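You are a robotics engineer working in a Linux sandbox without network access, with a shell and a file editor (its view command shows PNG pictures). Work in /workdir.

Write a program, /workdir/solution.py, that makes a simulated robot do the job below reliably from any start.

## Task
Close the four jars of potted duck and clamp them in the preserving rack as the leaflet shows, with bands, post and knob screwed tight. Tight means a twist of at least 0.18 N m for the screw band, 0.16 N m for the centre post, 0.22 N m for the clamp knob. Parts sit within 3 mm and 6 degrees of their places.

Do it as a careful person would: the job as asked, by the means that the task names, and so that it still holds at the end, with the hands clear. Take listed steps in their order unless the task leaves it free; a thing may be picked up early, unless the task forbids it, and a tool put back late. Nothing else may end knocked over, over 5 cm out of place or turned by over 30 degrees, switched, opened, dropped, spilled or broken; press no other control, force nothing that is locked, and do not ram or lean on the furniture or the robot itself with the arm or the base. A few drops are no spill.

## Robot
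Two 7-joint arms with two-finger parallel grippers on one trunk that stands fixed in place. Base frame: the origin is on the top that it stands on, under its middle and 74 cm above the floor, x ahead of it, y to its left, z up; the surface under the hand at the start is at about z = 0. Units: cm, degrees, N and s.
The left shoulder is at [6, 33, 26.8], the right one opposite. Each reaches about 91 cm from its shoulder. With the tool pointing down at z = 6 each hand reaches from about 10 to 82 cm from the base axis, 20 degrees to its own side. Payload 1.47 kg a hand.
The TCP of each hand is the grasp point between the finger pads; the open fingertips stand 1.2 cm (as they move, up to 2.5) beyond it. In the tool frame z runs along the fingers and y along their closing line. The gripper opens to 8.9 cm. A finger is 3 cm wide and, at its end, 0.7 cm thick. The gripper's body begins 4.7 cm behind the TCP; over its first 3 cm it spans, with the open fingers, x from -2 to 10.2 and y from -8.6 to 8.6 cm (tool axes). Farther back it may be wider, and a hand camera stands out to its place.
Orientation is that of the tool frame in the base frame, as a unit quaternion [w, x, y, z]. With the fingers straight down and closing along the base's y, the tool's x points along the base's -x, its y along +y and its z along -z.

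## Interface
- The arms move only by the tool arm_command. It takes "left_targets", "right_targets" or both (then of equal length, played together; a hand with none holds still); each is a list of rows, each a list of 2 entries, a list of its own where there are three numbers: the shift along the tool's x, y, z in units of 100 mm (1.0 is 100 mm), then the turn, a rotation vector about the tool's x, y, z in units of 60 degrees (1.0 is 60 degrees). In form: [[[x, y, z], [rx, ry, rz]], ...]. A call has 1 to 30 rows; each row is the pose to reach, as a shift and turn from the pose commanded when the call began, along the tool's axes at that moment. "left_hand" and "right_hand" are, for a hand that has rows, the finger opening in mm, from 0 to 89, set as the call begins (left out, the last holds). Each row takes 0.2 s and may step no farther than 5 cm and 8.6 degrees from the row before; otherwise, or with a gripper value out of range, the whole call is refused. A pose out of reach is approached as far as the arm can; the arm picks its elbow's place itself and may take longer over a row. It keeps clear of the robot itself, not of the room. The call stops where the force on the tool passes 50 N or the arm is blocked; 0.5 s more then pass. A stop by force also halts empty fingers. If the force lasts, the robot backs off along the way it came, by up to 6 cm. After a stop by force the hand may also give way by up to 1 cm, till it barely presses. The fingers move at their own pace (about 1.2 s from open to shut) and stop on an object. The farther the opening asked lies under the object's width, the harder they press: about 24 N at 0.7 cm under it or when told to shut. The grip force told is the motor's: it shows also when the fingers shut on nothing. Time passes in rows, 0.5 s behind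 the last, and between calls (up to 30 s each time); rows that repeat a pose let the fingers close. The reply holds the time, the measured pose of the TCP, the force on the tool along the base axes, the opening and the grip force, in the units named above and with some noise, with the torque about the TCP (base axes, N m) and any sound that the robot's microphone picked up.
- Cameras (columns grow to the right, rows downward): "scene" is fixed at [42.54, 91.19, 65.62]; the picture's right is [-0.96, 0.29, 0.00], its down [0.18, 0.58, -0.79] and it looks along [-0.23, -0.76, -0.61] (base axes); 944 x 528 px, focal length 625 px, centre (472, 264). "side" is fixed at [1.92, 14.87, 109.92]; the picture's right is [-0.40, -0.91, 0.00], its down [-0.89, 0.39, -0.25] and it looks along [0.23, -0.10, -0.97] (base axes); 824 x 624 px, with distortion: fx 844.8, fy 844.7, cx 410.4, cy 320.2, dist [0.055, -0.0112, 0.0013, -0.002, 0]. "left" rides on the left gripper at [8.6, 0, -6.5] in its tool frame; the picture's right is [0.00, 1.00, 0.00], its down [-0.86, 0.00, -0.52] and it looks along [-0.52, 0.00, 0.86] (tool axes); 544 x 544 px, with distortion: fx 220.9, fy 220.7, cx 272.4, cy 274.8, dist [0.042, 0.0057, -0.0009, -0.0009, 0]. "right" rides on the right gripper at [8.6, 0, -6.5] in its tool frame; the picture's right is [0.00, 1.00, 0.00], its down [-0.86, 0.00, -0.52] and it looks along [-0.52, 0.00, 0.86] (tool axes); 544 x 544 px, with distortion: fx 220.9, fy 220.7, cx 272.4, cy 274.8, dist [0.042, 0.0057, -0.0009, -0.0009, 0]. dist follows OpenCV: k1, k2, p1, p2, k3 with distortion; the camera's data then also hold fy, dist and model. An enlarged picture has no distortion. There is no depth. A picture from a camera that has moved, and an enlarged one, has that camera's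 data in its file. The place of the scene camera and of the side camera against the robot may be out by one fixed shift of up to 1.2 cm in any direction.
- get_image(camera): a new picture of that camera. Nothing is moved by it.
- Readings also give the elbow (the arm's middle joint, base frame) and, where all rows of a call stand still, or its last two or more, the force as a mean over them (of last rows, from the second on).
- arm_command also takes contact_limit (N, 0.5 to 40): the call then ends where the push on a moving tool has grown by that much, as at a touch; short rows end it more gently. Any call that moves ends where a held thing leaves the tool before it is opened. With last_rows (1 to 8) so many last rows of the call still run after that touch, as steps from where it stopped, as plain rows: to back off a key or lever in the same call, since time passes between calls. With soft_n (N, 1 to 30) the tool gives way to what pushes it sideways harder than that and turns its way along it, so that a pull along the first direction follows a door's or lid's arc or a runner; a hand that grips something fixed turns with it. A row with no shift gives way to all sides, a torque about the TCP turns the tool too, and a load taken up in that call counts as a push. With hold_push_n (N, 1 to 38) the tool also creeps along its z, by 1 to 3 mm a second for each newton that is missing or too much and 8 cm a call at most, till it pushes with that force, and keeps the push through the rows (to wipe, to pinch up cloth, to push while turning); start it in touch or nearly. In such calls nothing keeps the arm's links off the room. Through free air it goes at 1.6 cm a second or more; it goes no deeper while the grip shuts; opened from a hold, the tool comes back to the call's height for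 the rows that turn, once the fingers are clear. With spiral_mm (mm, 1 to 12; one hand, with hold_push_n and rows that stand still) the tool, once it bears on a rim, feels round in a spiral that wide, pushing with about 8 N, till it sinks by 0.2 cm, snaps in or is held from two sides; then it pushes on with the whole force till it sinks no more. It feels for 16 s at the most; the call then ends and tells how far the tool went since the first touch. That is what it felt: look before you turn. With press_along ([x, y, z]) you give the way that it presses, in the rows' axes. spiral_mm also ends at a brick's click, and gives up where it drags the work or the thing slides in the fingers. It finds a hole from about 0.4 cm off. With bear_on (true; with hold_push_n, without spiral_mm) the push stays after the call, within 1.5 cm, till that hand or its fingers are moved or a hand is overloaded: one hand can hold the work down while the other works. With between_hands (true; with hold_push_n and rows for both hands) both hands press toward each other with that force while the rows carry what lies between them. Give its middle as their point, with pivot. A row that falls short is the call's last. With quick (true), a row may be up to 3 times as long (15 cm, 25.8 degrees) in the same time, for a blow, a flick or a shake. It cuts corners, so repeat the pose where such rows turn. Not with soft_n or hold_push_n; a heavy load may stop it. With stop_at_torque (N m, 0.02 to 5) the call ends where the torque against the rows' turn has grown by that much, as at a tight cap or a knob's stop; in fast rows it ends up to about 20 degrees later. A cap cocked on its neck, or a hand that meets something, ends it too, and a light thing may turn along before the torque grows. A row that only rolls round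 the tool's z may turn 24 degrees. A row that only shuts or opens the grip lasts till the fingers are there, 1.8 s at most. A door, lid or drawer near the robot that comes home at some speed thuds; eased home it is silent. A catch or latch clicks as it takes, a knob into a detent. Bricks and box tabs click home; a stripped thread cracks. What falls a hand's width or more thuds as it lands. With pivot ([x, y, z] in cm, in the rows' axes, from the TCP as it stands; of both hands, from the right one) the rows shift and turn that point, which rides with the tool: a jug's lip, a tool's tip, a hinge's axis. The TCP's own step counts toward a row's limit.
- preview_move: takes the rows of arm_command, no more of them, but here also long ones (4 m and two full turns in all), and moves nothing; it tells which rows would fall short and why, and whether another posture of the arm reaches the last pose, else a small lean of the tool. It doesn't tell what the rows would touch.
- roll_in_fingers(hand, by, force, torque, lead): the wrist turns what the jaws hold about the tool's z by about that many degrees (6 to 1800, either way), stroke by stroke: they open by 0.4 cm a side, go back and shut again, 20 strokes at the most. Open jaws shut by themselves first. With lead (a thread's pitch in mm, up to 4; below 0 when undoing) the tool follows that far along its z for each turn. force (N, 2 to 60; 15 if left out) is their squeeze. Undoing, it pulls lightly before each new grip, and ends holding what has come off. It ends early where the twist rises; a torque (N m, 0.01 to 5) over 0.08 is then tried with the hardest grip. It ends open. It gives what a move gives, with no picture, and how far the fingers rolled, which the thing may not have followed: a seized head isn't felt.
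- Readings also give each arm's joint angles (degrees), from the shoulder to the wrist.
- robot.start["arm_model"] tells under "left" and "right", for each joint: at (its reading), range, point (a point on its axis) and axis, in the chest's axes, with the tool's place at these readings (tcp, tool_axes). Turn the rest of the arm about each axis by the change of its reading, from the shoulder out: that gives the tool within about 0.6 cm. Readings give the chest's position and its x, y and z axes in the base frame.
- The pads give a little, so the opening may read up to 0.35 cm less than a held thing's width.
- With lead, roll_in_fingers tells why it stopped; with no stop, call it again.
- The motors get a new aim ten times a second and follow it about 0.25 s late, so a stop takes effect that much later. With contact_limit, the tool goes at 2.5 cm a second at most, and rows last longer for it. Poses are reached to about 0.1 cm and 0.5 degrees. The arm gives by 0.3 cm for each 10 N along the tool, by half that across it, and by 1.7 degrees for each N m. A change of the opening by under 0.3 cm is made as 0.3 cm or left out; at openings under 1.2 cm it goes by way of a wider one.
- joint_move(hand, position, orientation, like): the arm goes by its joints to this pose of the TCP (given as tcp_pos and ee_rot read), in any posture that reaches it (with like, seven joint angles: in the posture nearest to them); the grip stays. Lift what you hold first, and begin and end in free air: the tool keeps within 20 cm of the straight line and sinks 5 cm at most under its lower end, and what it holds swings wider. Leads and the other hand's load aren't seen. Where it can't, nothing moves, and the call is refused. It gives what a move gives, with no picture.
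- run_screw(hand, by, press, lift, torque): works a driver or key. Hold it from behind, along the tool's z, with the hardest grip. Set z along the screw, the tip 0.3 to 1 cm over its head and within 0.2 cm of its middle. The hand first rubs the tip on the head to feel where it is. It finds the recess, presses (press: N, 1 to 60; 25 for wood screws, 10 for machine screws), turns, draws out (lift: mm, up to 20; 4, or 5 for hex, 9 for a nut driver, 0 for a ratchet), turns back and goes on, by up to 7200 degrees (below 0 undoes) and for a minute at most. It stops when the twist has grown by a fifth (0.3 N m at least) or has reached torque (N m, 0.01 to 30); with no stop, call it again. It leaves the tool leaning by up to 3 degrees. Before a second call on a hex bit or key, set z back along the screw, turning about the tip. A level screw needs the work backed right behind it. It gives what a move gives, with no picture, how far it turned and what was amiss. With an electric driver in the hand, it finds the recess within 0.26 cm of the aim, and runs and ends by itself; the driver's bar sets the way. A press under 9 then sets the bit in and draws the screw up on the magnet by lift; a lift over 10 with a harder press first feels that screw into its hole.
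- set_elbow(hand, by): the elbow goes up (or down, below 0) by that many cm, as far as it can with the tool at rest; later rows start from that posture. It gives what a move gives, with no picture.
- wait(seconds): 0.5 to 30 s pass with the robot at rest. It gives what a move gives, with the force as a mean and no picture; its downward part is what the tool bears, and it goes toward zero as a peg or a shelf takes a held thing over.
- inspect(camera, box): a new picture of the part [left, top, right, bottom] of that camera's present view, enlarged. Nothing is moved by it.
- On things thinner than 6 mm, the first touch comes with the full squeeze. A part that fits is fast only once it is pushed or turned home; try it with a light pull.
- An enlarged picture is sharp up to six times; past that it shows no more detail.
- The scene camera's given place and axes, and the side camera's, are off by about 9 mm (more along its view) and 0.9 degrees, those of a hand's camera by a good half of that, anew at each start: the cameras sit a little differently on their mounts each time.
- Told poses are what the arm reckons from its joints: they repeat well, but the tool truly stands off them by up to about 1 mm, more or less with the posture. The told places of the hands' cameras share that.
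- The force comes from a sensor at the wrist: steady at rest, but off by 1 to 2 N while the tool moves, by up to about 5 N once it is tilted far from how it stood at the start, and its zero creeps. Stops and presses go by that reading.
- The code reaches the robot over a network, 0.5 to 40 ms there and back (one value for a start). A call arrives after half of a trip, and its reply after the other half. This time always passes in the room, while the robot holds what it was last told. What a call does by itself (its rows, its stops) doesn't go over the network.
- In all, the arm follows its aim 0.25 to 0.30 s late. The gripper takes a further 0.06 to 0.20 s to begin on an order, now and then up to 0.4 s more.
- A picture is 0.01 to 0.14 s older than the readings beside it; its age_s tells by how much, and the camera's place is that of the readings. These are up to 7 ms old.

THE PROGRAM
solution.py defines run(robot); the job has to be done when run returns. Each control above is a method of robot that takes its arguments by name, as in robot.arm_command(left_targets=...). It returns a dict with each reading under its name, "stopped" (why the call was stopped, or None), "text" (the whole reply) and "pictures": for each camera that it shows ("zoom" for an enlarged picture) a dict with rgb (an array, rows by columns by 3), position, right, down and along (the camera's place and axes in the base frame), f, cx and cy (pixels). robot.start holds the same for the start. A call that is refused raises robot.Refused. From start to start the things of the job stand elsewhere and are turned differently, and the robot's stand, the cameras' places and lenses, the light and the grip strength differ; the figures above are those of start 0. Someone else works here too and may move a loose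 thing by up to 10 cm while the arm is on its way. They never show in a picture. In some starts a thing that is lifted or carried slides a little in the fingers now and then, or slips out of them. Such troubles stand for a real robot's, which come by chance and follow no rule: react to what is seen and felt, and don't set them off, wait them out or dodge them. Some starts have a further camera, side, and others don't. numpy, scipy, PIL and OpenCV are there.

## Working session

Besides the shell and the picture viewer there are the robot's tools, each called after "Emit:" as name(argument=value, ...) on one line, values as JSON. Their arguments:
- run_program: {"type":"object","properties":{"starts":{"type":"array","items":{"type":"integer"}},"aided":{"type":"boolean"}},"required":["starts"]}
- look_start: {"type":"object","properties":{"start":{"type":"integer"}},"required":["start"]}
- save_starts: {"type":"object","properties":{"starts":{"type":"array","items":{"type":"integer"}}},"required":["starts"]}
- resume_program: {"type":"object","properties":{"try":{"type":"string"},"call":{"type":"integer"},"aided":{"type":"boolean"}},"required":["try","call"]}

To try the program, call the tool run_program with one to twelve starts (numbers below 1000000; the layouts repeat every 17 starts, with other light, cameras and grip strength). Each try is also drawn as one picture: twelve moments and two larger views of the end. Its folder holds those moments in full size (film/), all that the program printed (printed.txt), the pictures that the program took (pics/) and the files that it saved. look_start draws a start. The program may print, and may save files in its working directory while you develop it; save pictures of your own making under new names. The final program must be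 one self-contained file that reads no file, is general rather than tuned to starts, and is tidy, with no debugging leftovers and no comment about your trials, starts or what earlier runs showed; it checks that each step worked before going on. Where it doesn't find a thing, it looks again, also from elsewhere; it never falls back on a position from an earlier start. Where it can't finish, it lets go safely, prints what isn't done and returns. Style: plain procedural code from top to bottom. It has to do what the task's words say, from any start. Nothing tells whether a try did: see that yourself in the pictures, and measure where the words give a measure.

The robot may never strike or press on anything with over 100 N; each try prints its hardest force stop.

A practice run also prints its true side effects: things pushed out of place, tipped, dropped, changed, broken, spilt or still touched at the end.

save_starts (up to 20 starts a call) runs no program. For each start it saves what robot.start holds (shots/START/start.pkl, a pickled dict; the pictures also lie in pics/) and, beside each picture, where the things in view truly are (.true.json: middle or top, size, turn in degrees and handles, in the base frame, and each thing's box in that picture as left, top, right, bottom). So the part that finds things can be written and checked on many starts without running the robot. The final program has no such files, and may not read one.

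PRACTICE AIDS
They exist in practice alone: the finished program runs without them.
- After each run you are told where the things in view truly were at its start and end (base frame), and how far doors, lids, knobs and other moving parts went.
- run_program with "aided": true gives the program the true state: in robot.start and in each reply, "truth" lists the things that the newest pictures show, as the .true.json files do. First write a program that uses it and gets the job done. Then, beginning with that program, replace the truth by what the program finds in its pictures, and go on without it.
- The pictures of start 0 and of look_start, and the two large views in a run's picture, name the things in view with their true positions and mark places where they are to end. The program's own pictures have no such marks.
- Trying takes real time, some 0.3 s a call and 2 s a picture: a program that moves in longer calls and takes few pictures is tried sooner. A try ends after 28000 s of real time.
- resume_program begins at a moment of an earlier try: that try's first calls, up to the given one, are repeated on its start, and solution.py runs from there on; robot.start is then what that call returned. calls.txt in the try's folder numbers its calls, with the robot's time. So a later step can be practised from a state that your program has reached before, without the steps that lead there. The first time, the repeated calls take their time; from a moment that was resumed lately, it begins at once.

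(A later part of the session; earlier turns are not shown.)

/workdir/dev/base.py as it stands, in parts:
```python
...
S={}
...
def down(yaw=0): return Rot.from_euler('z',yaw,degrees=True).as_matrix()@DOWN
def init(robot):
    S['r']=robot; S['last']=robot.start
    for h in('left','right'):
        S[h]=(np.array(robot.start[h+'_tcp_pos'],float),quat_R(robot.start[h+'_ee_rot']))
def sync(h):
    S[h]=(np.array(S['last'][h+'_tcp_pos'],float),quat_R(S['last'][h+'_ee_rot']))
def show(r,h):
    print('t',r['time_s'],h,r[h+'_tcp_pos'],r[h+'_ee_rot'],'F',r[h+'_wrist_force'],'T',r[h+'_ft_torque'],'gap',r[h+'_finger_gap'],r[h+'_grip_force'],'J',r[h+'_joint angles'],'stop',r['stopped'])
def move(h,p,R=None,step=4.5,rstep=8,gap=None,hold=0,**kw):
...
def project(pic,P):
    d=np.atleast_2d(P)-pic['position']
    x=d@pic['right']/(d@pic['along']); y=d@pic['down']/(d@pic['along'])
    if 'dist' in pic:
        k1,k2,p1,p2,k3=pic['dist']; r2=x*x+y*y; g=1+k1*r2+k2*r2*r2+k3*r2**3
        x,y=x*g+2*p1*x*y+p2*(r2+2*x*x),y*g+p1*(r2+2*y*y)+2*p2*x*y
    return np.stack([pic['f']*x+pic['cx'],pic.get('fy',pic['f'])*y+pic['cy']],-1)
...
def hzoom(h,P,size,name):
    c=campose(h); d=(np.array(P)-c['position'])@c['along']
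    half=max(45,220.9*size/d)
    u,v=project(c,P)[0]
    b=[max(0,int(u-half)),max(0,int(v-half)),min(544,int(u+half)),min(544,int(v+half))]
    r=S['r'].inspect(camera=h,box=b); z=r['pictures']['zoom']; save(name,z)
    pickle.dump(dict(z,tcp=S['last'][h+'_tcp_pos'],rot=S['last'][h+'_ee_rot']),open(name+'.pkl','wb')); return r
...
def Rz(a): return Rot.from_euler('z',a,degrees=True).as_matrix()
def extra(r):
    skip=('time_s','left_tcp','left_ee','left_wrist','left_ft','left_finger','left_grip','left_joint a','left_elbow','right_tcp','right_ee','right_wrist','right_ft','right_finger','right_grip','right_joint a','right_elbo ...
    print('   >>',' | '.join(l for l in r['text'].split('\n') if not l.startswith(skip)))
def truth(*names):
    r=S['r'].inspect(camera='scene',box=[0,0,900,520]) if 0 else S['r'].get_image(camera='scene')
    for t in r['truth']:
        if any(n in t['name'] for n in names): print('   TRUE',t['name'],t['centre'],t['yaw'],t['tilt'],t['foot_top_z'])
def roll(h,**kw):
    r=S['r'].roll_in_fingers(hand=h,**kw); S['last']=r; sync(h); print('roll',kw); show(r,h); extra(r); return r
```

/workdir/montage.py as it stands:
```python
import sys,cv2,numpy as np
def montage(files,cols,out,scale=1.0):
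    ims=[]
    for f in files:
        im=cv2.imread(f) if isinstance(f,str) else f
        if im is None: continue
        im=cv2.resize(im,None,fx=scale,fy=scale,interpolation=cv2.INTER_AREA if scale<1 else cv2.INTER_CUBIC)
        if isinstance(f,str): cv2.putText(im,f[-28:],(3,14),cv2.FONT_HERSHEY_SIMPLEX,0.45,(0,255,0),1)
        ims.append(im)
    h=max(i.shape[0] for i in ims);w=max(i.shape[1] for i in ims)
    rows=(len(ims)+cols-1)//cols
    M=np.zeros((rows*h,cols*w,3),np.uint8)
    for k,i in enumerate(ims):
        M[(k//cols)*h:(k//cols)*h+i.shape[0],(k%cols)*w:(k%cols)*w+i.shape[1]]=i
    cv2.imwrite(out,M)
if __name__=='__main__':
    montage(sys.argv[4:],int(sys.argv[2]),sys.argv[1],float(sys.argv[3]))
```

```bash
cd /workdir; cat > dev/meas.py <<'EOF'
import sys; sys.path.insert(0,'dev'); from base import *
from scipy import ndimage as ndi
from scipy.optimize import least_squares
def corrected(p,m):
    R=np.stack([p['right'],p['down'],p['along']],1); R2=R@Rot.from_rotvec(m[3:6],degrees=True).as_matrix()
    return dict(p,position=p['position']+R@m[:3],right=R2[:,0],down=R2[:,1],along=R2[:,2])
def grads(p):
    L=np.sqrt(p['rgb'].astype(np.float32)+4); L=cv2.GaussianBlur(L,(0,0),1.0)
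    return cv2.Sobel(L,cv2.CV_32F,1,0)/8,cv2.Sobel(L,cv2.CV_32F,0,1)/8
def circ(c,r,h,n=180,ax=None):
    t=np.arange(n)*2*np.pi/n
    return np.stack([c[0]+r*np.cos(t),c[1]+r*np.sin(t),np.full(n,h)],1)
def score(p,G,c,r,h):
    uv=project(p,circ(c,r,h)); t=np.roll(uv,-1,0)-np.roll(uv,1,0); nn=np.c_[t[:,1],-t[:,0]]/np.linalg.norm(t,axis=1)[:,None]
    u=(uv-0.5).astype(np.float32)
    gx=cv2.remap(G[0],u[None,:,0],u[None,:,1],cv2.INTER_LINEAR)[0]; gy=cv2.remap(G[1],u[None,:,0],u[None,:,1],cv2.INTER_LINEAR)[0]
    gn=np.linalg.norm(gx*nn[:,:1]+gy*nn[:,1:],axis=1); gt=np.linalg.norm(gx*nn[:,1:]-gy*nn[:,:1],axis=1)
    return np.mean(np.sqrt(np.clip(gn-gt,0,2)))
def peaks(pics,c,rs,hs,top=10):
    Gs=[grads(p) for p in pics]
    M=np.array([[np.mean([score(p,G,c,r,h) for p,G in zip(pics,Gs)]) for r in rs] for h in hs])
    pk=np.argwhere(M==ndi.maximum_filter(M,5)); pk=sorted(pk,key=lambda a:-M[a[0],a[1]])[:top]
    out=[]
    from scipy.optimize import minimize
    for i,j in pk:
        f=lambda x:-np.mean([score(p,G,x[:2],x[2],x[3]) for p,G in zip(pics,Gs)])
        x0=np.array([c[0],c[1],rs[j],hs[i]])
        s=minimize(f,x0,method='Nelder-Mead',options=dict(initial_simplex=np.vstack([x0,x0+np.eye(4)*0.02]),xatol=1e-3))
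        print('  r %.3f h %.3f  c %.3f %.3f score %.2f'%(s.x[2],s.x[3],s.x[0],s.x[1],-s.fun)); out.append(s.x)
    return out
def load(n,m): return corrected(pickle.load(open(n+'.pkl','rb')),m)
def draw(p,circles):
    im=p['rgb'][:,:,::-1].copy(); im=(255*(im/255.)**0.7).astype(np.uint8)
    for x in circles:
        for u in project(p,circ(x[:2],x[2],x[3],40)): cv2.circle(im,(int(u[0]),int(u[1])),1,(255,0,255),-1)
    return im
if __name__=='__main__':
    X=np.load('dev/m_left0.npy'); m=X[5:]; D='runs/003_start0/'
    pics=[load(D+'rack%d'%k,m) for k in (1,2,3,4,5,6,7)]
    for a in (45,135):
        c=X[:2]+6.1*np.array([np.cos(np.radians(X[3]+a)),np.sin(np.radians(X[3]+a))])
        print('ring',c); o=peaks(pics,c,np.arange(2.5,3.4,0.04),np.arange(0.5,2.4,0.05),5)
        for x in o: print(np.round((x[:2]-X[:2])@Rz(X[3])[:2,:2],3))
    print('disc'); peaks(pics,X[:2],np.arange(9.5,10,0.04),np.arange(0.0,1.0,0.05),3)
    pics=[load(D+'stud%d'%k,m) for k in (0,1,2,3,4,5,6,7)]
    print('stud'); peaks(pics,X[:2],np.arange(0.15,0.5,0.02),np.arange(0.5,2.4,0.04),4)
    pics=[load(D+'jar%d'%k,m) for k in (0,1)]
    print('jar'); peaks(pics,[35.68,37.2],np.arange(1.5,2.8,0.03),np.arange(0.9,8.4,0.05),12)
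    pics=[load(D+'post%d'%k,m) for k in (0,1,2)]
    print('post'); peaks(pics,[35.4,53.7],np.arange(0.15,1.4,0.03),np.arange(0.9,12.2,0.05),12)
EOF
python3 dev/meas.py
```

```text
ring [35.2218446 21.9831937]
  r 2.876 h 2.085  c 35.204 21.960 score 0.86
  r 2.723 h 1.803  c 35.201 21.937 score 0.83
  r 2.981 h 0.697  c 35.176 21.974 score 0.56
  r 2.940 h 0.495  c 35.205 22.016 score 0.55
  r 2.532 h 1.063  c 35.219 22.025 score 0.51
[4.292 4.294]
[4.284 4.272]
[4.267 4.313]
[4.303 4.348]
[4.318 4.355]
ring [26.73958596 20.41116051]
  r 2.858 h 2.104  c 26.748 20.394 score 1.13
  r 2.700 h 0.674  c 26.747 20.395 score 0.95
  r 2.677 h 1.897  c 26.748 20.389 score 0.96
  r 2.879 h 1.578  c 26.779 20.424 score 0.86
  r 3.031 h 1.405  c 26.847 20.380 score 0.78
[-4.308  4.295]
[-4.309  4.296]
[-4.309  4.29 ]
[-4.272  4.319]
[-4.213  4.263]
disc
  r 9.742 h 0.667  c 31.776 16.968 score 1.01
stud
  r 0.197 h 2.077  c 31.754 16.952 score 0.71
  r 0.308 h 0.715  c 31.764 16.949 score 0.59
  r 0.300 h 1.910  c 31.766 16.946 score 0.59
  r 0.234 h 0.571  c 31.742 16.950 score 0.53
jar
  r 1.925 h 7.101  c 35.728 37.187 score 0.98
  r 2.251 h 6.715  c 35.730 37.190 score 0.79
  r 2.443 h 5.796  c 35.709 37.195 score 0.68
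  r 1.740 h 8.360  c 35.687 37.195 score 0.59
  r 2.060 h 7.855  c 35.692 37.197 score 0.60
  r 1.960 h 8.453  c 35.672 37.201 score 0.60
  r 2.024 h 8.044  c 35.682 37.196 score 0.58
  r 2.118 h 7.508  c 35.703 37.194 score 0.59
  r 2.254 h 8.117  c 35.712 37.196 score 0.59
  r 2.258 h 5.448  c 35.696 37.210 score 0.52
  r 1.771 h 8.151  c 35.694 37.193 score 0.56
  r 1.822 h 7.910  c 35.704 37.217 score 0.58
post
  r 0.237 h 8.940  c 35.370 53.684 score 0.63
  r 1.201 h 8.892  c 35.478 53.688 score 0.65
  r 0.918 h 2.529  c 35.390 53.686 score 0.46
  r 0.193 h 11.932  c 35.435 53.690 score 0.47
  r 0.211 h 11.493  c 35.397 53.698 score 0.43
  r 1.251 h 6.050  c 35.431 53.688 score 0.39
  r 0.310 h 11.235  c 35.415 53.678 score 0.39
  r 0.928 h 0.939  c 35.404 53.722 score 0.34
  r 0.311 h 11.886  c 35.315 53.683 score 0.34
  r 0.252 h 11.048  c 35.409 53.681 score 0.34
  r 0.257 h 9.676  c 35.417 53.715 score 0.31
  r 0.243 h 9.998  c 35.420 53.699 score 0.31
```

```bash
cd /workdir; cat dev/base.py > solution.py; cat >> solution.py <<'EOF'
import time
def run(robot):
    init(robot)
    rack=np.array([31.78,16.97,0]); yaw=10.5
    rings=[rack+Rz(yaw)@[a,b,0] for a,b in [(4.3,-4.3),(-4.3,-4.3),(4.3,4.3),(-4.3,4.3)]]
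    move('left',rack+[0,0,18],gap=45)
    move('left',rack+[0,0,18],down(yaw))
    for i,(j,ring) in enumerate(zip([[35.7,37.2,0],[23.8,35.9,0]],rings)):
        j=np.array(j)
        move('left',j+[0,0,18],down(yaw),gap=68)
        move('left',j+[0,0,6.6],down(yaw),hold=1)
        move('left',j+[0,0,6.6],gap=0)
        move('left',j+[0,0,20],hold=2); hzoom('left',j+[0,0,19],4.5,'jarin%d'%i)
        move('left',ring+[0,0,20])
        move('left',ring+[0,0,8.5],hold=2); hzoom('left',ring+[0,0,5],6,'jarat%d'%i)
        r=move('left',ring+[0,0,5.5],step=0.15,contact_limit=6); truth('jar')
        move('left',S['left'][0],gap=64,hold=2)
        move('left',ring+[0,0,18]); truth('jar')
    move('left',[35,45,22],down(0))
    move('right',[30,10,22],down(0))
    k=0
    for dx,dy,z,y in [(0,0,16,0),(0,0,16,-60),(0,0,16,45)]:
        move('right',rack+[dx,dy,z],down(y),hold=1); hzoom('right',rack,11.5,'rrack%d'%k);k+=1
    lid=np.array([21.2,-16.6,0]); ring=rings[1]
    move('right',lid+[0,0,16],down(0),gap=60)
    move('right',lid+[0,0,3.5],hold=1);hzoom('right',lid+[0,0,2],3.5,'lidat')
    move('right',lid+[0,0,3.5],gap=40,hold=2)
    move('right',lid+[0,0,16],hold=2);hzoom('right',lid+[0,0,14.5],3.5,'lidin')
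    move('right',ring+[0,0,16],down(yaw))
    move('right',ring+[0,0,11.5],hold=2);hzoom('right',ring+[0,0,8],4,'lidover')
    r=move('right',ring+[0,0,9],step=0.15,contact_limit=4); truth('lid')
    move('right',S['right'][0],gap=58,hold=2)
    move('right',ring+[0,0,16]); truth('lid'); hzoom('right',ring+[0,0,8],4,'lidon')
    band=np.array([28.2,-1.0,0])
    move('right',band+[0,0,16],down(90),gap=66)
    move('right',band+[0,0,3.5],hold=1);hzoom('right',band+[0,0,2],3.5,'bandat')
    move('right',band+[0,0,3.5],gap=0,hold=2)
    move('right',band+[0,0,16],hold=2);hzoom('right',band+[0,0,14.5],3.5,'bandin')
    move('right',ring+[0,0,16],down(yaw))
    move('right',ring+[0,0,11.8],hold=2);hzoom('right',ring+[0,0,8],4,'bandover')
    r=move('right',ring+[0,0,8],step=0.15,contact_limit=5); truth('band','jar'); hzoom('right',ring+[0,0,7],4,'bandon')
    for i in range(3):
        r=roll('right',by=180,lead=3,torque=0.24,force=15); truth('band','jar','rack')
EOF
```

```text
(no output)
```

Emit:
resume_program(try="004_start0", call=67, aided=true)

```text
start 0: the program ran to its end; ended at 277 s after 69 calls; force stops 0; side effects: none; picture: runs/005_start0/film.png
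truly, at the start (base frame, cm): preserving rack middle [31.8, 17.0, 1.0], turned -80.0 degrees; potted duck jar middle [19.6, 44.8, 4.5], turned -24.0 degrees; glass lid middle [15.9, -2.9, 0.8], turned -113.0 degrees; potted duck jar middle [23.8, 35.9, 4.5], turned 32.0 degrees; glass lid middle [1.3, -19.5, 0.7], turned 138.0 degrees; potted duck jar middle [35.7, 37.2, 4.5], turned 81.0 degrees; glass lid middle [21.2, -16.6, 1.6], turned -90.0 degrees; potted duck jar middle [20.3, 53.6, 4.5], turned 46.0 degrees; glass lid middle [13.0, -14.0, 0.7], turned 157.0 degrees; hold-down cross middle [38.8, -6.0, 1.8], turned -90.0 degrees; screw band middle [28.2, -1.0, 2.0], turned 90.0 degrees; screw band middle [28.2, -8.8, 2.0], turned 90.0 degrees; screw band middle [28.9, -21.0, 2.0], turned -159.0 degrees; screw band middle [40.0, -29.0, 1.7], turned -127.0 degrees; centre post middle [35.4, 53.7, 6.4], turned 84.0 degrees; clamp knob middle [27.4, -29.3, 1.1], turned -120.0 degrees
truly, at the end (base frame, cm): preserving rack middle [31.8, 17.0, 1.0], turned -79.0 degrees; potted duck jar middle [19.6, 44.8, 4.5], turned -24.0 degrees; glass lid middle [15.9, -2.9, 0.8], turned -113.0 degrees; potted duck jar middle [16.8, 27.1, 2.6], turned 178.0 degrees; glass lid middle [1.3, -19.5, 0.7], turned 138.0 degrees; potted duck jar middle [36.8, 13.4, 4.3], turned 81.0 degrees; glass lid middle [28.5, 11.8, 1.3], turned 102.0 degrees; potted duck jar middle [20.3, 53.6, 4.5], turned 46.0 degrees; glass lid middle [13.0, -14.0, 0.7], turned 157.0 degrees; hold-down cross middle [38.8, -6.0, 1.8], turned -90.0 degrees; screw band middle [28.4, 11.9, 1.7], turned -169.0 degrees; screw band middle [28.2, -8.8, 2.0], turned 90.0 degrees; screw band middle [28.9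, -21.0, 2.0], turned -159.0 degrees; screw band middle [40.0, -29.0, 1.7], turned -127.0 degrees; centre post middle [31.8, 17.0, 6.2], turned 85.0 degrees; clamp knob middle [27.4, -29.3, 1.1], turned -120.0 degrees
 fingers rolled: 180.0 | strokes: 2
   TRUE preserving rack [31.8, 17.0, 1.0] -79.0 0 [0.0, 2.1]
   TRUE potted duck jar [19.6, 44.8, 4.5] -24.0 0 [0.9, 8.1]
   TRUE potted duck jar [16.8, 27.1, 2.6] 178.0 90 [-0.9, 6.2]
   TRUE potted duck jar [36.8, 13.4, 4.3] 81.0 0 [0.7, 7.9]
   TRUE potted duck jar [20.3, 53.6, 4.5] 46.0 0 [0.9, 8.1]
   TRUE screw band [28.4, 11.9, 1.7] -169.0 0 [0.7, 2.8]
   TRUE screw band [28.2, -8.8, 2.0] 90.0 0 [0.9, 3.0]
   TRUE screw band [28.9, -21.0, 2.0] -159.0 0 [0.9, 3.0]
   TRUE screw band [40.0, -29.0, 1.7] -127.0 16 [-0.3, 3.7]
roll {'by': 180, 'lead': 3, 'torque': 0.24, 'force': 15}
t 275.2 right [28.31, 12.08, 7.87] [-0.001, 0.996, 0.091, -0.001] F [0.1, -0.1, 0.0] T [0.03, 0.02, -0.01] gap 0.0 18.0 J [30.6, 21.9, 34.4, 119.6, -17.7, 43.4, 65.6] stop the jaws are shut, and hold nothing
   >> left_mean force: [-0.14, -0.27, 0.23] | right_mean force: [0.06, -0.15, 0.07] | fingers rolled: 0.0 | strokes: 0 | stopped: the jaws are shut, and hold nothing
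   TRUE preserving rack [31.8, 17.0, 1.0] -79.0 0 [0.0, 2.1]
   TRUE potted duck jar [19.6, 44.8, 4.5] -24.0 0 [0.9, 8.1]
   TRUE potted duck jar [16.8, 27.1, 2.6] 178.0 90 [-0.9, 6.2]
   TRUE potted duck jar [36.8, 13.4, 4.3] 81.0 0 [0.7, 7.9]
   TRUE potted duck jar [20.3, 53.6, 4.5] 46.0 0 [0.9, 8.1]
   TRUE screw band [28.4, 11.9, 1.7] -169.0 0 [0.7, 2.8]
   TRUE screw band [28.2, -8.8, 2.0] 90.0 0 [0.9, 3.0]
   TRUE screw band [28.9, -21.0, 2.0] -159.0 0 [0.9, 3.0]
   TRUE screw band [40.0, -29.0, 1.7] -127.0 16 [-0.3, 3.7]
roll {'by': 180, 'lead': 3, 'torque': 0.24, 'force': 15}
t 277.4 right [28.31, 12.08, 7.87] [-0.001, 0.996, 0.091, -0.001] F [0.0, -0.2, 0.2] T [0.03, 0.0, 0.0] gap 0.0 18.3 J [30.6, 21.9, 34.4, 119.6, -17.7, 43.4, 65.6] stop the jaws are shut, and hold nothing
   >> left_mean force: [-0.17, -0.31, 0.21] | right_mean force: [0.06, -0.15, 0.07] | fingers rolled: 0.0 | strokes: 0 | stopped: the jaws are shut, and hold nothing
   TRUE preserving rack [31.8, 17.0, 1.0] -79.0 0 [0.0, 2.1]
   TRUE potted duck jar [19.6, 44.8, 4.5] -24.0 0 [0.9, 8.1]
   TRUE potted duck jar [16.8, 27.1, 2.6] 178.0 90 [-0.9, 6.2]
   TRUE potted duck jar [36.8, 13.4, 4.3] 81.0 0 [0.7, 7.9]
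   TRUE potted duck jar [20.3, 53.6, 4.5] 46.0 0 [0.9, 8.1]
   TRUE screw band [28.4, 11.9, 1.7] -169.0 0 [0.7, 2.8]
   TRUE screw band [28.2, -8.8, 2.0] 90.0 0 [0.9, 3.0]
   TRUE screw band [28.9, -21.0, 2.0] -159.0 0 [0.9, 3.0]
   TRUE screw band [40.0, -29.0, 1.7] -127.0 16 [-0.3, 3.7]
```

```bash
cd /workdir/runs/005_start0; cat printed.txt | sed 's/ J \[[^]]*\]//' | cut -c1-200 | grep -v -E "TRUE.*(19.6, 44.8|20.3, 53.6|15.9, -2.9|1.3, -19.5|13.0, -14|28.2, -8.8|28.9, -21|40.0, -29)"
```

```text
t 173.1 left [31.78, 17.0, 17.99] [0.001, -0.571, 0.821, 0.004] F [0.3, -0.2, 0.1] T [0.02, 0.05, -0.01] gap 4.49 0.0 stop None
t 175.3 left [31.74, 16.94, 17.97] [0.001, -0.09, 0.996, 0.0] F [0.2, -0.4, 0.4] T [0.05, 0.03, -0.01] gap 4.49 0.0 stop None
t 177.7 left [35.74, 37.15, 17.99] [0.001, -0.09, 0.996, 0.0] F [0.4, -0.7, 0.0] T [0.1, 0.05, -0.01] gap 6.79 0.1 stop None
t 179.8 left [35.71, 37.18, 6.62] [0.001, -0.09, 0.996, 0.0] F [0.0, -0.6, 0.5] T [0.08, 0.01, 0.0] gap 6.79 0.1 stop None
t 182.0 left [35.71, 37.18, 6.63] [0.001, -0.09, 0.996, 0.0] F [0.5, -0.6, 0.5] T [0.09, 0.04, -0.01] gap 5.21 23.5 stop None
t 183.5 left [35.67, 37.18, 20.0] [0.001, -0.09, 0.996, 0.0] F [0.2, -0.2, -1.8] T [0.03, 0.04, -0.01] gap 5.21 23.4 stop None
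t 186.2 left [36.77, 13.61, 20.04] [0.001, -0.09, 0.996, 0.0] F [0.3, -0.1, -1.7] T [0.01, 0.05, -0.01] gap 5.21 23.5 stop None
t 188.5 left [36.73, 13.46, 8.54] [0.001, -0.09, 0.996, 0.0] F [0.4, -0.2, -1.9] T [0.04, 0.07, -0.01] gap 5.21 23.8 stop None
t 192.6 left [36.79, 13.46, 6.4] [0.001, -0.09, 0.996, 0.0] F [-0.1, -0.3, -1.7] T [0.04, -0.01, -0.02] gap 5.21 23.1 stop stopped in row 17 (left hand): the force on the tool changed by as much as wa
   TRUE potted duck jar [23.8, 35.9, 4.5] 32.0 0 [0.9, 8.1]
   TRUE potted duck jar [36.8, 13.4, 4.3] 81.0 0 [0.7, 7.9]
t 194.2 left [36.79, 13.46, 6.4] [0.001, -0.09, 0.996, 0.0] F [0.0, -0.3, 0.1] T [0.04, 0.01, -0.01] gap 6.43 0.1 stop None
t 195.4 left [36.74, 13.56, 17.96] [0.002, -0.09, 0.996, -0.001] F [0.6, -0.2, 0.4] T [0.01, 0.09, -0.01] gap 6.43 0.0 stop None
   TRUE potted duck jar [23.8, 35.9, 4.5] 32.0 0 [0.9, 8.1]
   TRUE potted duck jar [36.8, 13.4, 4.3] 81.0 0 [0.7, 7.9]
t 197.2 left [24.66, 34.23, 17.98] [-0.001, -0.094, 0.996, 0.001] F [0.1, 0.1, 0.3] T [-0.02, 0.02, -0.01] gap 6.84 0.0 stop None
t 198.8 left [24.83, 34.21, 7.02] [0.001, -0.093, 0.996, -0.005] F [1.5, -3.9, 10.4] T [-0.32, 0.03, 0.03] gap 7.68 11.5 stop None
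t 199.6 left [24.83, 34.16, 6.97] [0.001, -0.093, 0.996, -0.007] F [0.8, -4.9, 10.9] T [-0.42, 0.03, -0.02] gap 7.68 14.5 stop None
t 200.9 left [24.62, 34.21, 20.0] [0.0, -0.092, 0.996, 0.003] F [0.0, -0.3, 0.1] T [0.03, 0.01, -0.01] gap 3.48 1.9 stop stopped in row 4 (left hand): the held thing left the tool; the commanded pose 
t 202.8 left [28.39, 11.97, 19.97] [0.0, -0.091, 0.996, 0.004] F [0.1, -0.2, 0.5] T [0.03, 0.02, -0.01] gap 0.0 15.3 stop None
t 204.4 left [28.35, 12.0, 8.53] [0.001, -0.092, 0.996, 0.003] F [0.5, -0.2, 0.0] T [0.03, 0.07, -0.02] gap 0.0 15.2 stop None
t 209.0 left [28.37, 11.96, 5.45] [0.001, -0.092, 0.996, 0.003] F [-0.1, 0.2, 0.2] T [-0.02, -0.01, 0.0] gap 0.0 14.7 stop None
   TRUE potted duck jar [16.8, 27.1, 2.6] 178.0 90 [-0.9, 6.2]
   TRUE potted duck jar [36.8, 13.4, 4.3] 81.0 0 [0.7, 7.9]
t 211.2 left [28.37, 11.95, 5.48] [0.001, -0.092, 0.996, 0.003] F [0.1, -0.2, 0.3] T [0.03, 0.01, -0.01] gap 6.36 0.0 stop None
t 212.6 left [28.38, 12.02, 18.01] [0.002, -0.092, 0.996, 0.002] F [0.6, -0.5, 0.0] T [0.08, 0.09, -0.01] gap 6.36 0.0 stop None
   TRUE potted duck jar [16.8, 27.1, 2.6] 178.0 90 [-0.9, 6.2]
   TRUE potted duck jar [36.8, 13.4, 4.3] 81.0 0 [0.7, 7.9]
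t 214.9 left [35.02, 45.12, 21.96] [0.0, -0.001, 1.0, -0.001] F [0.3, -0.4, 0.6] T [0.06, 0.04, -0.02] gap 6.36 0.0 stop None
t 217.5 right [30.07, 9.92, 22.08] [0.0, 0.0, 1.0, 0.0] F [0.4, -0.3, 0.1] T [0.05, 0.06, -0.01] gap 8.88 0.1 stop None
t 219.7 right [31.74, 17.01, 16.06] [0.0, 0.0, 1.0, 0.0] F [0.3, -0.1, 0.2] T [0.04, 0.04, 0.0] gap 8.88 0.0 stop None
t 222.1 right [31.8, 16.94, 16.05] [0.0, 0.501, 0.866, -0.001] F [0.1, -0.1, 0.1] T [0.04, 0.01, 0.0] gap 8.88 0.1 stop None
t 225.7 right [31.77, 16.99, 16.09] [0.001, -0.383, 0.924, 0.0] F [0.3, -0.2, 0.1] T [0.04, 0.04, 0.0] gap 8.88 0.0 stop None
t 228.0 right [21.14, -16.58, 16.01] [0.001, -0.001, 1.0, 0.004] F [0.4, 0.0, 0.3] T [0.01, 0.06, 0.0] gap 6.0 0.1 stop None
t 229.3 right [21.14, -16.63, 3.55] [-0.001, -0.002, 1.0, 0.001] F [0.1, -0.2, 0.1] T [0.04, 0.02, 0.01] gap 6.0 0.0 stop None
t 232.0 right [21.18, -16.52, 3.56] [-0.001, 0.002, 1.0, 0.001] F [0.1, -0.1, 0.1] T [0.05, 0.01, 0.0] gap 4.44 19.1 stop None
t 233.5 right [21.21, -16.53, 16.04] [-0.001, 0.002, 1.0, 0.001] F [0.3, -0.1, -0.3] T [0.03, 0.04, 0.0] gap 4.44 18.7 stop None
t 236.4 right [28.34, 11.88, 16.0] [-0.002, -0.09, 0.996, -0.001] F [-0.1, -0.5, -0.4] T [0.08, -0.01, -0.01] gap 4.44 19.0 stop None
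t 238.3 right [28.31, 11.98, 11.5] [-0.002, -0.091, 0.996, -0.001] F [0.3, -0.1, -0.3] T [0.03, 0.05, 0.0] gap 4.44 18.3 stop None
t 242.4 right [28.34, 11.99, 9.01] [-0.002, -0.091, 0.996, -0.001] F [0.2, 0.1, -0.1] T [-0.01, 0.03, 0.01] gap 4.44 18.3 stop None
   TRUE glass lid [28.4, 12.0, 7.0] -80.0 0 [6.4, 7.7]
t 244.0 right [28.36, 11.98, 9.0] [-0.002, -0.091, 0.996, -0.001] F [0.3, 0.0, 0.3] T [0.02, 0.04, 0.0] gap 5.8 0.1 stop None
t 244.9 right [28.31, 11.99, 15.98] [-0.001, -0.091, 0.996, -0.001] F [0.2, 0.0, -0.2] T [0.01, 0.02, 0.0] gap 5.8 0.0 stop None
   TRUE glass lid [28.4, 11.9, 1.3] 101.0 180 [0.7, 2.0]
t 249.4 right [28.19, -0.99, 16.07] [0.001, -0.707, 0.707, 0.002] F [0.3, -0.1, 0.0] T [0.03, 0.04, -0.01] gap 6.6 0.0 stop None
t 250.8 right [28.22, -0.98, 3.55] [-0.001, -0.706, 0.708, 0.001] F [0.1, -0.2, 0.2] T [0.04, 0.0, 0.0] gap 6.6 0.1 stop None
t 252.4 right [28.21, -0.97, 3.56] [-0.001, -0.706, 0.708, 0.002] F [0.2, -0.3, 0.4] T [0.05, 0.0, 0.0] gap 5.12 23.2 stop None
t 254.0 right [28.2, -0.95, 16.04] [-0.001, -0.706, 0.708, 0.001] F [0.1, -0.2, -0.3] T [0.04, 0.0, -0.01] gap 5.12 23.5 stop None
t 256.6 right [28.34, 12.03, 16.05] [0.0, -0.091, 0.996, 0.001] F [0.2, -0.1, -0.1] T [0.02, 0.02, 0.0] gap 5.12 23.8 stop None
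t 257.8 right [28.26, 11.99, 11.79] [0.0, -0.092, 0.996, 0.0] F [0.2, -0.2, -0.1] T [0.04, 0.02, 0.0] gap 5.12 23.8 stop None
t 263.6 right [28.39, 12.03, 7.97] [0.0, -0.092, 0.996, 0.0] F [0.2, -0.2, 0.1] T [0.03, 0.02, -0.01] gap 5.12 23.6 stop None
   TRUE potted duck jar [16.8, 27.1, 2.6] 178.0 90 [-0.9, 6.2]
   TRUE potted duck jar [36.8, 13.4, 4.3] 81.0 0 [0.7, 7.9]
   TRUE screw band [28.3, 12.0, 6.4] 11.0 0 [5.3, 7.4]
roll {'by': 180, 'lead': 3, 'torque': 0.24, 'force': 15}
t 272.2 right [28.32, 12.08, 7.88] [-0.001, 0.996, 0.091, -0.001] F [0.1, -0.1, 0.1] T [0.03, 0.01, -0.01] gap 6.43 0.0 stop None
   >> left_mean force: [-0.03, -0.24, 0.24] | right_mean force: [0.21, -0.1, -0.06] | fingers rolled: 180.0 | strokes: 2
   TRUE preserving rack [31.8, 17.0, 1.0] -79.0 0 [0.0, 2.1]
   TRUE potted duck jar [16.8, 27.1, 2.6] 178.0 90 [-0.9, 6.2]
   TRUE potted duck jar [36.8, 13.4, 4.3] 81.0 0 [0.7, 7.9]
   TRUE screw band [28.4, 11.9, 1.7] -169.0 0 [0.7, 2.8]
roll {'by': 180, 'lead': 3, 'torque': 0.24, 'force': 15}
t 275.2 right [28.31, 12.08, 7.87] [-0.001, 0.996, 0.091, -0.001] F [0.1, -0.1, 0.0] T [0.03, 0.02, -0.01] gap 0.0 18.0 stop the jaws are shut, and hold nothing
   >> left_mean force: [-0.14, -0.27, 0.23] | right_mean force: [0.06, -0.15, 0.07] | fingers rolled: 0.0 | strokes: 0 | stopped: the jaws are shut, and hold nothing
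   TRUE preserving rack [31.8, 17.0, 1.0] -79.0 0 [0.0, 2.1]
   TRUE potted duck jar [16.8, 27.1, 2.6] 178.0 90 [-0.9, 6.2]
   TRUE potted duck jar [36.8, 13.4, 4.3] 81.0 0 [0.7, 7.9]
   TRUE screw band [28.4, 11.9, 1.7] -169.0 0 [0.7, 2.8]
roll {'by': 180, 'lead': 3, 'torque': 0.24, 'force': 15}
t 277.4 right [28.31, 12.08, 7.87] [-0.001, 0.996, 0.091, -0.001] F [0.0, -0.2, 0.2] T [0.03, 0.0, 0.0] gap 0.0 18.3 stop the jaws are shut, and hold nothing
   >> left_mean force: [-0.17, -0.31, 0.21] | right_mean force: [0.06, -0.15, 0.07] | fingers rolled: 0.0 | strokes: 0 | stopped: the jaws are shut, and hold nothing
   TRUE preserving rack [31.8, 17.0, 1.0] -79.0 0 [0.0, 2.1]
   TRUE potted duck jar [16.8, 27.1, 2.6] 178.0 90 [-0.9, 6.2]
   TRUE potted duck jar [36.8, 13.4, 4.3] 81.0 0 [0.7, 7.9]
   TRUE screw band [28.4, 11.9, 1.7] -169.0 0 [0.7, 2.8]
```

```bash
cd /workdir; sed -n 68,84p runs/005_start0/calls.txt; cat dev/base.py > solution.py; cat >> solution.py <<'EOF'
import time
def run(robot):
    init(robot)
    rack=np.array([31.78,16.97,0]); yaw=10.5
    rings=[rack+Rz(yaw)@[a,b,0] for a,b in [(4.3,-4.3),(-4.3,-4.3),(4.3,4.3),(-4.3,4.3)]]
    move('left',[35,45,22],down(0))
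    lid=np.array([21.2,-16.6,0]); ring=rings[0]
    move('right',lid+[0,0,16],down(0),gap=60)
    move('right',lid+[0,0,3.5],hold=1)
    move('right',lid+[0,0,3.5],gap=40,hold=2)
    move('right',lid+[0,0,16],hold=2)
    move('right',ring+[0,0,16],down(yaw))
    move('right',ring+[0,0,11.5],hold=2);hzoom('right',ring+[0,0,8],4,'lidover')
    r=move('right',ring+[0,0,9],step=0.15,contact_limit=4); truth('lid')
    move('right',S['right'][0],gap=58,hold=2)
    move('right',ring+[0,0,14]); hzoom('right',ring+[0,0,8],4,'lidon')
    band=np.array([28.2,-1.0,0])
    move('right',band+[0,0,16],down(90),gap=66)
    move('right',band+[0,0,3.5],hold=1)
    move('right',band+[0,0,3.5],gap=0,hold=2)
    move('right',band+[0,0,16],hold=2)
    move('right',ring+[0,0,16],down(yaw))
    move('right',ring+[0,0,11.8],hold=2);hzoom('right',ring+[0,0,8],4,'bandover')
    r=move('right',ring+[0,0,8],step=0.15,contact_limit=5); truth('band','jar'); hzoom('right',ring+[0,0,7],4,'bandon')
    for i in range(4):
        r=roll('right',by=180,lead=3,torque=0.24,force=15); truth('band','jar','rack')
EOF
```

```text
68 173.1 s arm_command
69 175.3 s arm_command
70 177.7 s arm_command
71 179.8 s arm_command
72 182.0 s arm_command
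73 183.5 s arm_command
74 183.6 s inspect
75 186.2 s arm_command
76 188.5 s arm_command
77 188.6 s inspect
78 192.6 s arm_command
79 192.6 s get_image
80 194.2 s arm_command
81 195.4 s arm_command
82 195.4 s get_image
83 197.2 s arm_command
84 198.8 s arm_command
```

Emit:
resume_program(try="005_start0", call=81, aided=true)

```text
start 0: the program ran to its end; ended at 292 s after 31 calls; force stops 0; side effects: none; picture: runs/006_start0/film.png
truly, at the start (base frame, cm): preserving rack middle [31.8, 17.0, 1.0], turned -80.0 degrees; potted duck jar middle [19.6, 44.8, 4.5], turned -24.0 degrees; glass lid middle [15.9, -2.9, 0.8], turned -113.0 degrees; potted duck jar middle [23.8, 35.9, 4.5], turned 32.0 degrees; glass lid middle [1.3, -19.5, 0.7], turned 138.0 degrees; potted duck jar middle [35.7, 37.2, 4.5], turned 81.0 degrees; glass lid middle [21.2, -16.6, 1.6], turned -90.0 degrees; potted duck jar middle [20.3, 53.6, 4.5], turned 46.0 degrees; glass lid middle [13.0, -14.0, 0.7], turned 157.0 degrees; hold-down cross middle [38.8, -6.0, 1.8], turned -90.0 degrees; screw band middle [28.2, -1.0, 2.0], turned 90.0 degrees; screw band middle [28.2, -8.8, 2.0], turned 90.0 degrees; screw band middle [28.9, -21.0, 2.0], turned -159.0 degrees; screw band middle [40.0, -29.0, 1.7], turned -127.0 degrees; centre post middle [35.4, 53.7, 6.4], turned 84.0 degrees; clamp knob middle [27.4, -29.3, 1.1], turned -120.0 degrees
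truly, at the end (base frame, cm): preserving rack middle [31.8, 17.0, 1.0], turned -79.0 degrees; potted duck jar middle [19.6, 44.8, 4.5], turned -24.0 degrees; glass lid middle [15.9, -2.9, 0.8], turned -113.0 degrees; potted duck jar middle [23.8, 35.9, 4.5], turned 32.0 degrees; glass lid middle [1.3, -19.5, 0.7], turned 138.0 degrees; potted duck jar middle [36.9, 13.5, 4.3], turned 115.0 degrees; glass lid middle [36.9, 13.4, 7.9], turned -45.0 degrees; potted duck jar middle [20.3, 53.6, 4.5], turned 46.0 degrees; glass lid middle [13.0, -14.0, 0.7], turned 157.0 degrees; hold-down cross middle [38.8, -6.0, 1.8], turned -90.0 degrees; screw band middle [36.9, 13.5, 8.2], turned 9.0 degrees; screw band middle [28.2, -8.8, 2.0], turned 90.0 degrees; screw band middle [28.9, -21.0, 2.0], turned -159.0 degrees; screw band middle [40.0, -29.0, 1.7], turned -127.0 degrees; centre post middle [31.8, 17.0, 6.2], turned 85.0 degrees; clamp knob middle [27.4, -29.3, 1.1], turned -120.0 degrees
0.01, 0.03, -0.01] gap 6.43 0.2 J [33.1, 27.8, 26.4, 105.5, -15.8, 50.2, 56.9] stop None
   >> left_mean force: [0.13, -0.27, 0.35] | right_mean force: [0.19, 0.0, 0.83] | fingers rolled: 180.0 | strokes: 3
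   TRUE preserving rack [31.8, 17.0, 1.0] -79.0 0 [0.0, 2.1]
   TRUE potted duck jar [19.6, 44.8, 4.5] -24.0 0 [0.9, 8.1]
   TRUE potted duck jar [23.8, 35.9, 4.5] 32.0 0 [0.9, 8.1]
   TRUE potted duck jar [36.9, 13.6, 4.3] 101.0 0 [0.7, 7.9]
   TRUE potted duck jar [20.3, 53.6, 4.5] 46.0 0 [0.9, 8.1]
   TRUE screw band [36.9, 13.6, 8.2] 10.0 0 [7.2, 9.3]
   TRUE screw band [28.2, -8.8, 2.0] 90.0 0 [0.9, 3.0]
   TRUE screw band [28.9, -21.0, 2.0] -159.0 0 [0.9, 3.0]
   TRUE screw band [40.0, -29.0, 1.7] -127.0 16 [-0.3, 3.7]
roll {'by': 180, 'lead': 3, 'torque': 0.24, 'force': 15}
t 273.6 right [36.88, 13.51, 9.62] [0.0, 0.996, 0.087, 0.004] F [0.3, -0.1, 0.1] T [0.02, 0.03, -0.01] gap 6.43 0.0 J [36.2, 27.1, 22.8, 105.8, -13.9, 49.5, 55.9] stop None
   >> left_mean force: [-0.04, -0.3, 0.27] | right_mean force: [0.28, -0.1, 0.53] | fingers rolled: 180.0 | strokes: 3
   TRUE preserving rack [31.8, 17.0, 1.0] -79.0 0 [0.0, 2.1]
   TRUE potted duck jar [19.6, 44.8, 4.5] -24.0 0 [0.9, 8.1]
   TRUE potted duck jar [23.8, 35.9, 4.5] 32.0 0 [0.9, 8.1]
   TRUE potted duck jar [36.8, 13.5, 4.3] -71.0 0 [0.7, 7.9]
   TRUE potted duck jar [20.3, 53.6, 4.5] 46.0 0 [0.9, 8.1]
   TRUE screw band [36.8, 13.5, 8.2] -171.0 0 [7.2, 9.3]
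   TRUE screw band [28.2, -8.8, 2.0] 90.0 0 [0.9, 3.0]
   TRUE screw band [28.9, -21.0, 2.0] -159.0 0 [0.9, 3.0]
   TRUE screw band [40.0, -29.0, 1.7] -127.0 16 [-0.3, 3.7]
roll {'by': 180, 'lead': 3, 'torque': 0.24, 'force': 15}
t 291.6 right [36.93, 13.49, 9.63] [0.0, 0.996, 0.086, 0.006] F [0.2, -0.2, 0.0] T [0.03, 0.02, -0.01] gap 6.43 0.1 J [38.6, 26.7, 20.1, 105.9, -12.5, 49.1, 55.0] stop None
   >> left_mean force: [-0.12, -0.2, 0.21] | right_mean force: [0.21, -0.18, 0.36] | fingers rolled: 180.0 | strokes: 3
   TRUE preserving rack [31.8, 17.0, 1.0] -79.0 0 [0.0, 2.1]
   TRUE potted duck jar [19.6, 44.8, 4.5] -24.0 0 [0.9, 8.1]
   TRUE potted duck jar [23.8, 35.9, 4.5] 32.0 0 [0.9, 8.1]
   TRUE potted duck jar [36.9, 13.5, 4.3] 115.0 0 [0.7, 7.9]
   TRUE potted duck jar [20.3, 53.6, 4.5] 46.0 0 [0.9, 8.1]
   TRUE screw band [36.9, 13.5, 8.2] 9.0 0 [7.2, 9.3]
   TRUE screw band [28.2, -8.8, 2.0] 90.0 0 [0.9, 3.0]
   TRUE screw band [28.9, -21.0, 2.0] -159.0 0 [0.9, 3.0]
   TRUE screw band [40.0, -29.0, 1.7] -127.0 16 [-0.3, 3.7]
```

```bash
cd /workdir/runs/006_start0; cat printed.txt | sed 's/ J \[[^]]*\]//' | cut -c1-200 | grep -v -E "TRUE.*(19.6, 44.8|20.3, 53.6|15.9, -2.9|1.3, -19.5|13.0, -14|28.2, -8.8|28.9, -21|40.0, -29|23.8, 35.9)" | sed -n '8,10p;18,40p'; python3 ../../montage.py ../../v/m1.png 4 0.7 lidover.png lidon.png bandover.png bandon.png ../005_start0/{jarin0,jarat0,lidat,bandin}.png
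```

```text
t 210.2 right [36.79, 13.53, 10.15] [0.0, -0.092, 0.996, 0.0] F [0.1, -0.4, -0.2] T [0.07, 0.02, 0.0] gap 4.44 18.6 stop stopped in row 12 (right hand): the force on the tool changed by as much as was
   TRUE glass lid [36.8, 13.5, 8.2] -79.0 0 [7.5, 8.8]
t 211.8 right [36.79, 13.53, 10.22] [0.0, -0.092, 0.996, 0.0] F [0.1, -0.3, 0.1] T [0.06, 0.0, -0.01] gap 5.8 0.1 stop None
t 229.7 right [36.79, 13.53, 9.85] [-0.001, -0.092, 0.996, 0.001] F [0.2, 0.2, 0.6] T [-0.03, 0.03, 0.0] gap 5.12 23.7 stop stopped in row 17 (right hand): the force on the tool changed by as much as 
   TRUE potted duck jar [36.8, 13.5, 4.3] 81.0 0 [0.7, 7.9]
   TRUE screw band [36.8, 13.5, 8.3] 10.0 0 [7.2, 9.3]
roll {'by': 180, 'lead': 3, 'torque': 0.24, 'force': 15}
t 238.0 right [36.81, 13.51, 9.76] [0.0, 0.996, 0.09, 0.001] F [0.3, -0.3, 0.1] T [0.05, 0.04, 0.0] gap 6.43 0.1 stop None
   >> left_mean force: [0.23, -0.3, 0.38] | right_mean force: [0.44, -0.04, 0.13] | fingers rolled: 180.0 | strokes: 2
   TRUE preserving rack [31.8, 17.0, 1.0] -79.0 0 [0.0, 2.1]
   TRUE potted duck jar [36.7, 13.5, 4.3] -85.0 0 [0.7, 7.9]
   TRUE screw band [36.7, 13.5, 8.2] -170.0 0 [7.2, 9.3]
roll {'by': 180, 'lead': 3, 'torque': 0.24, 'force': 15}
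t 255.9 right [36.79, 13.52, 9.7] [0.0, 0.996, 0.089, 0.002] F [0.2, 0.0, 0.1] T [0.01, 0.03, -0.01] gap 6.43 0.2 stop None
   >> left_mean force: [0.13, -0.27, 0.35] | right_mean force: [0.19, 0.0, 0.83] | fingers rolled: 180.0 | strokes: 3
   TRUE preserving rack [31.8, 17.0, 1.0] -79.0 0 [0.0, 2.1]
   TRUE potted duck jar [36.9, 13.6, 4.3] 101.0 0 [0.7, 7.9]
   TRUE screw band [36.9, 13.6, 8.2] 10.0 0 [7.2, 9.3]
roll {'by': 180, 'lead': 3, 'torque': 0.24, 'force': 15}
t 273.6 right [36.88, 13.51, 9.62] [0.0, 0.996, 0.087, 0.004] F [0.3, -0.1, 0.1] T [0.02, 0.03, -0.01] gap 6.43 0.0 stop None
   >> left_mean force: [-0.04, -0.3, 0.27] | right_mean force: [0.28, -0.1, 0.53] | fingers rolled: 180.0 | strokes: 3
   TRUE preserving rack [31.8, 17.0, 1.0] -79.0 0 [0.0, 2.1]
   TRUE potted duck jar [36.8, 13.5, 4.3] -71.0 0 [0.7, 7.9]
   TRUE screw band [36.8, 13.5, 8.2] -171.0 0 [7.2, 9.3]
roll {'by': 180, 'lead': 3, 'torque': 0.24, 'force': 15}
t 291.6 right [36.93, 13.49, 9.63] [0.0, 0.996, 0.086, 0.006] F [0.2, -0.2, 0.0] T [0.03, 0.02, -0.01] gap 6.43 0.1 stop None
```

View /workdir/v/m1.png

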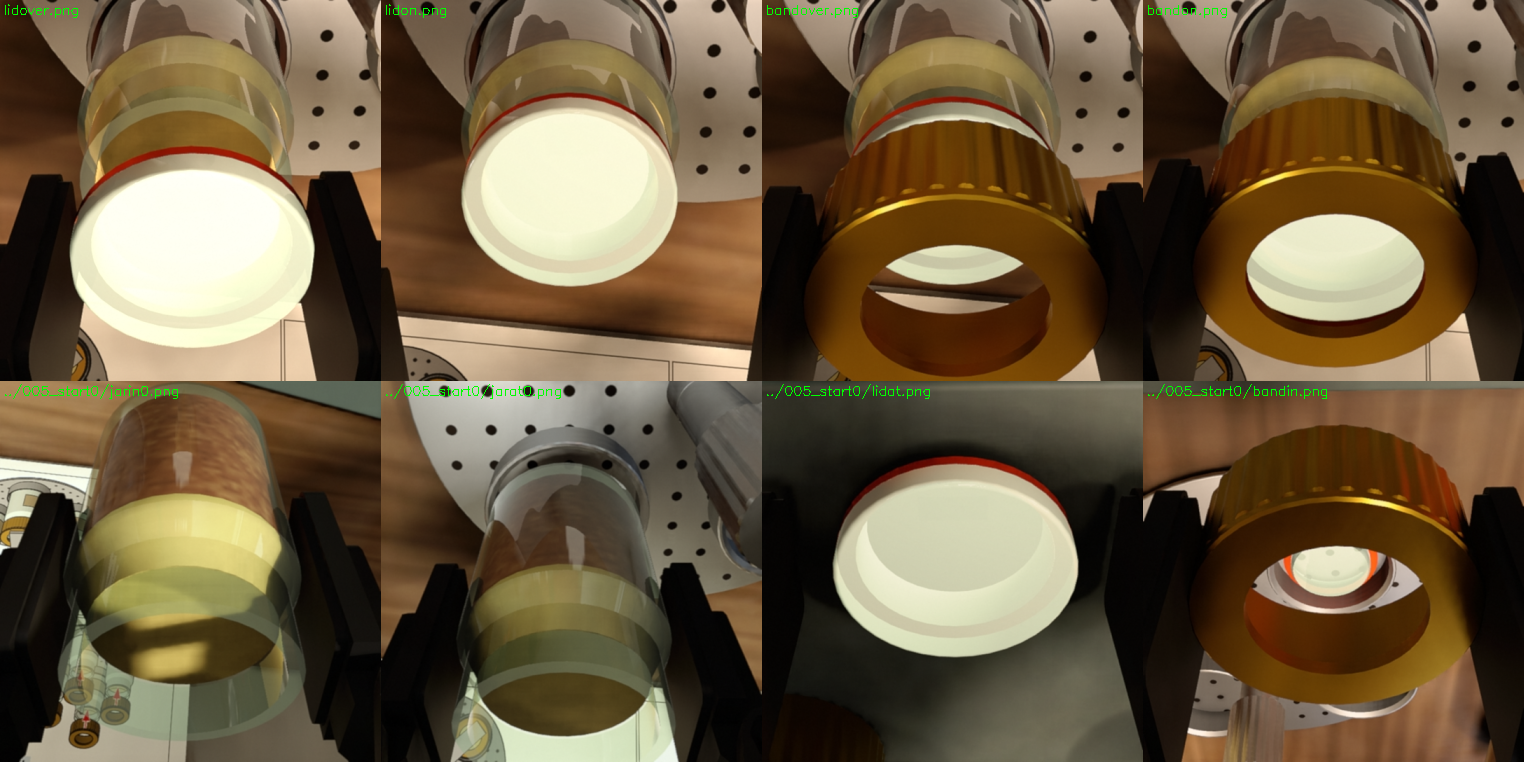

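```bash
cd /workdir; sed -n 98,106p runs/006_start0/calls.txt; cat dev/base.py > solution.py; cat >> solution.py <<'EOF'
def yaws():
    r=S['r'].get_image(camera='scene')
    print('    TRUE',[(t['name'][:6],t['centre'],t['yaw'],t['tilt']) for t in r['truth'] if abs(t['centre'][0]-36.8)<1 and abs(t['centre'][1]-13.5)<1 or 'rack' in t['name']])
def twist(h,a,step=12,hold=0,**kw):
    n=int(np.ceil(abs(a)/step))
    rows=[[[0,0,0],[0,0,a*(i+1)/n/60]] for i in range(n)]; rows+=[rows[-1]]*hold
    r=S['r'].arm_command(**{h+'_targets':rows},**kw); S['last']=r; sync(h); show(r,h); extra(r); return r
def run(robot):
    init(robot); yaws()
    robot.arm_command(right_targets=[[[0,0,0],[0,0,0]]]*10,hold_push_n=10); yaws()
    for push,a in [(10,30),(10,30),(10,30),(20,30),(20,30),(30,30),(30,30)]:
        print('push',push); twist('right',a,6,hold_push_n=push,stop_at_torque=0.26); yaws()
EOF
```

```text
98 221.8 s arm_command
99 224.4 s arm_command
100 225.6 s arm_command
101 225.6 s inspect
102 229.7 s arm_command
103 229.7 s get_image
104 229.7 s inspect
105 238.0 s roll_in_fingers
106 238.0 s get_image
```

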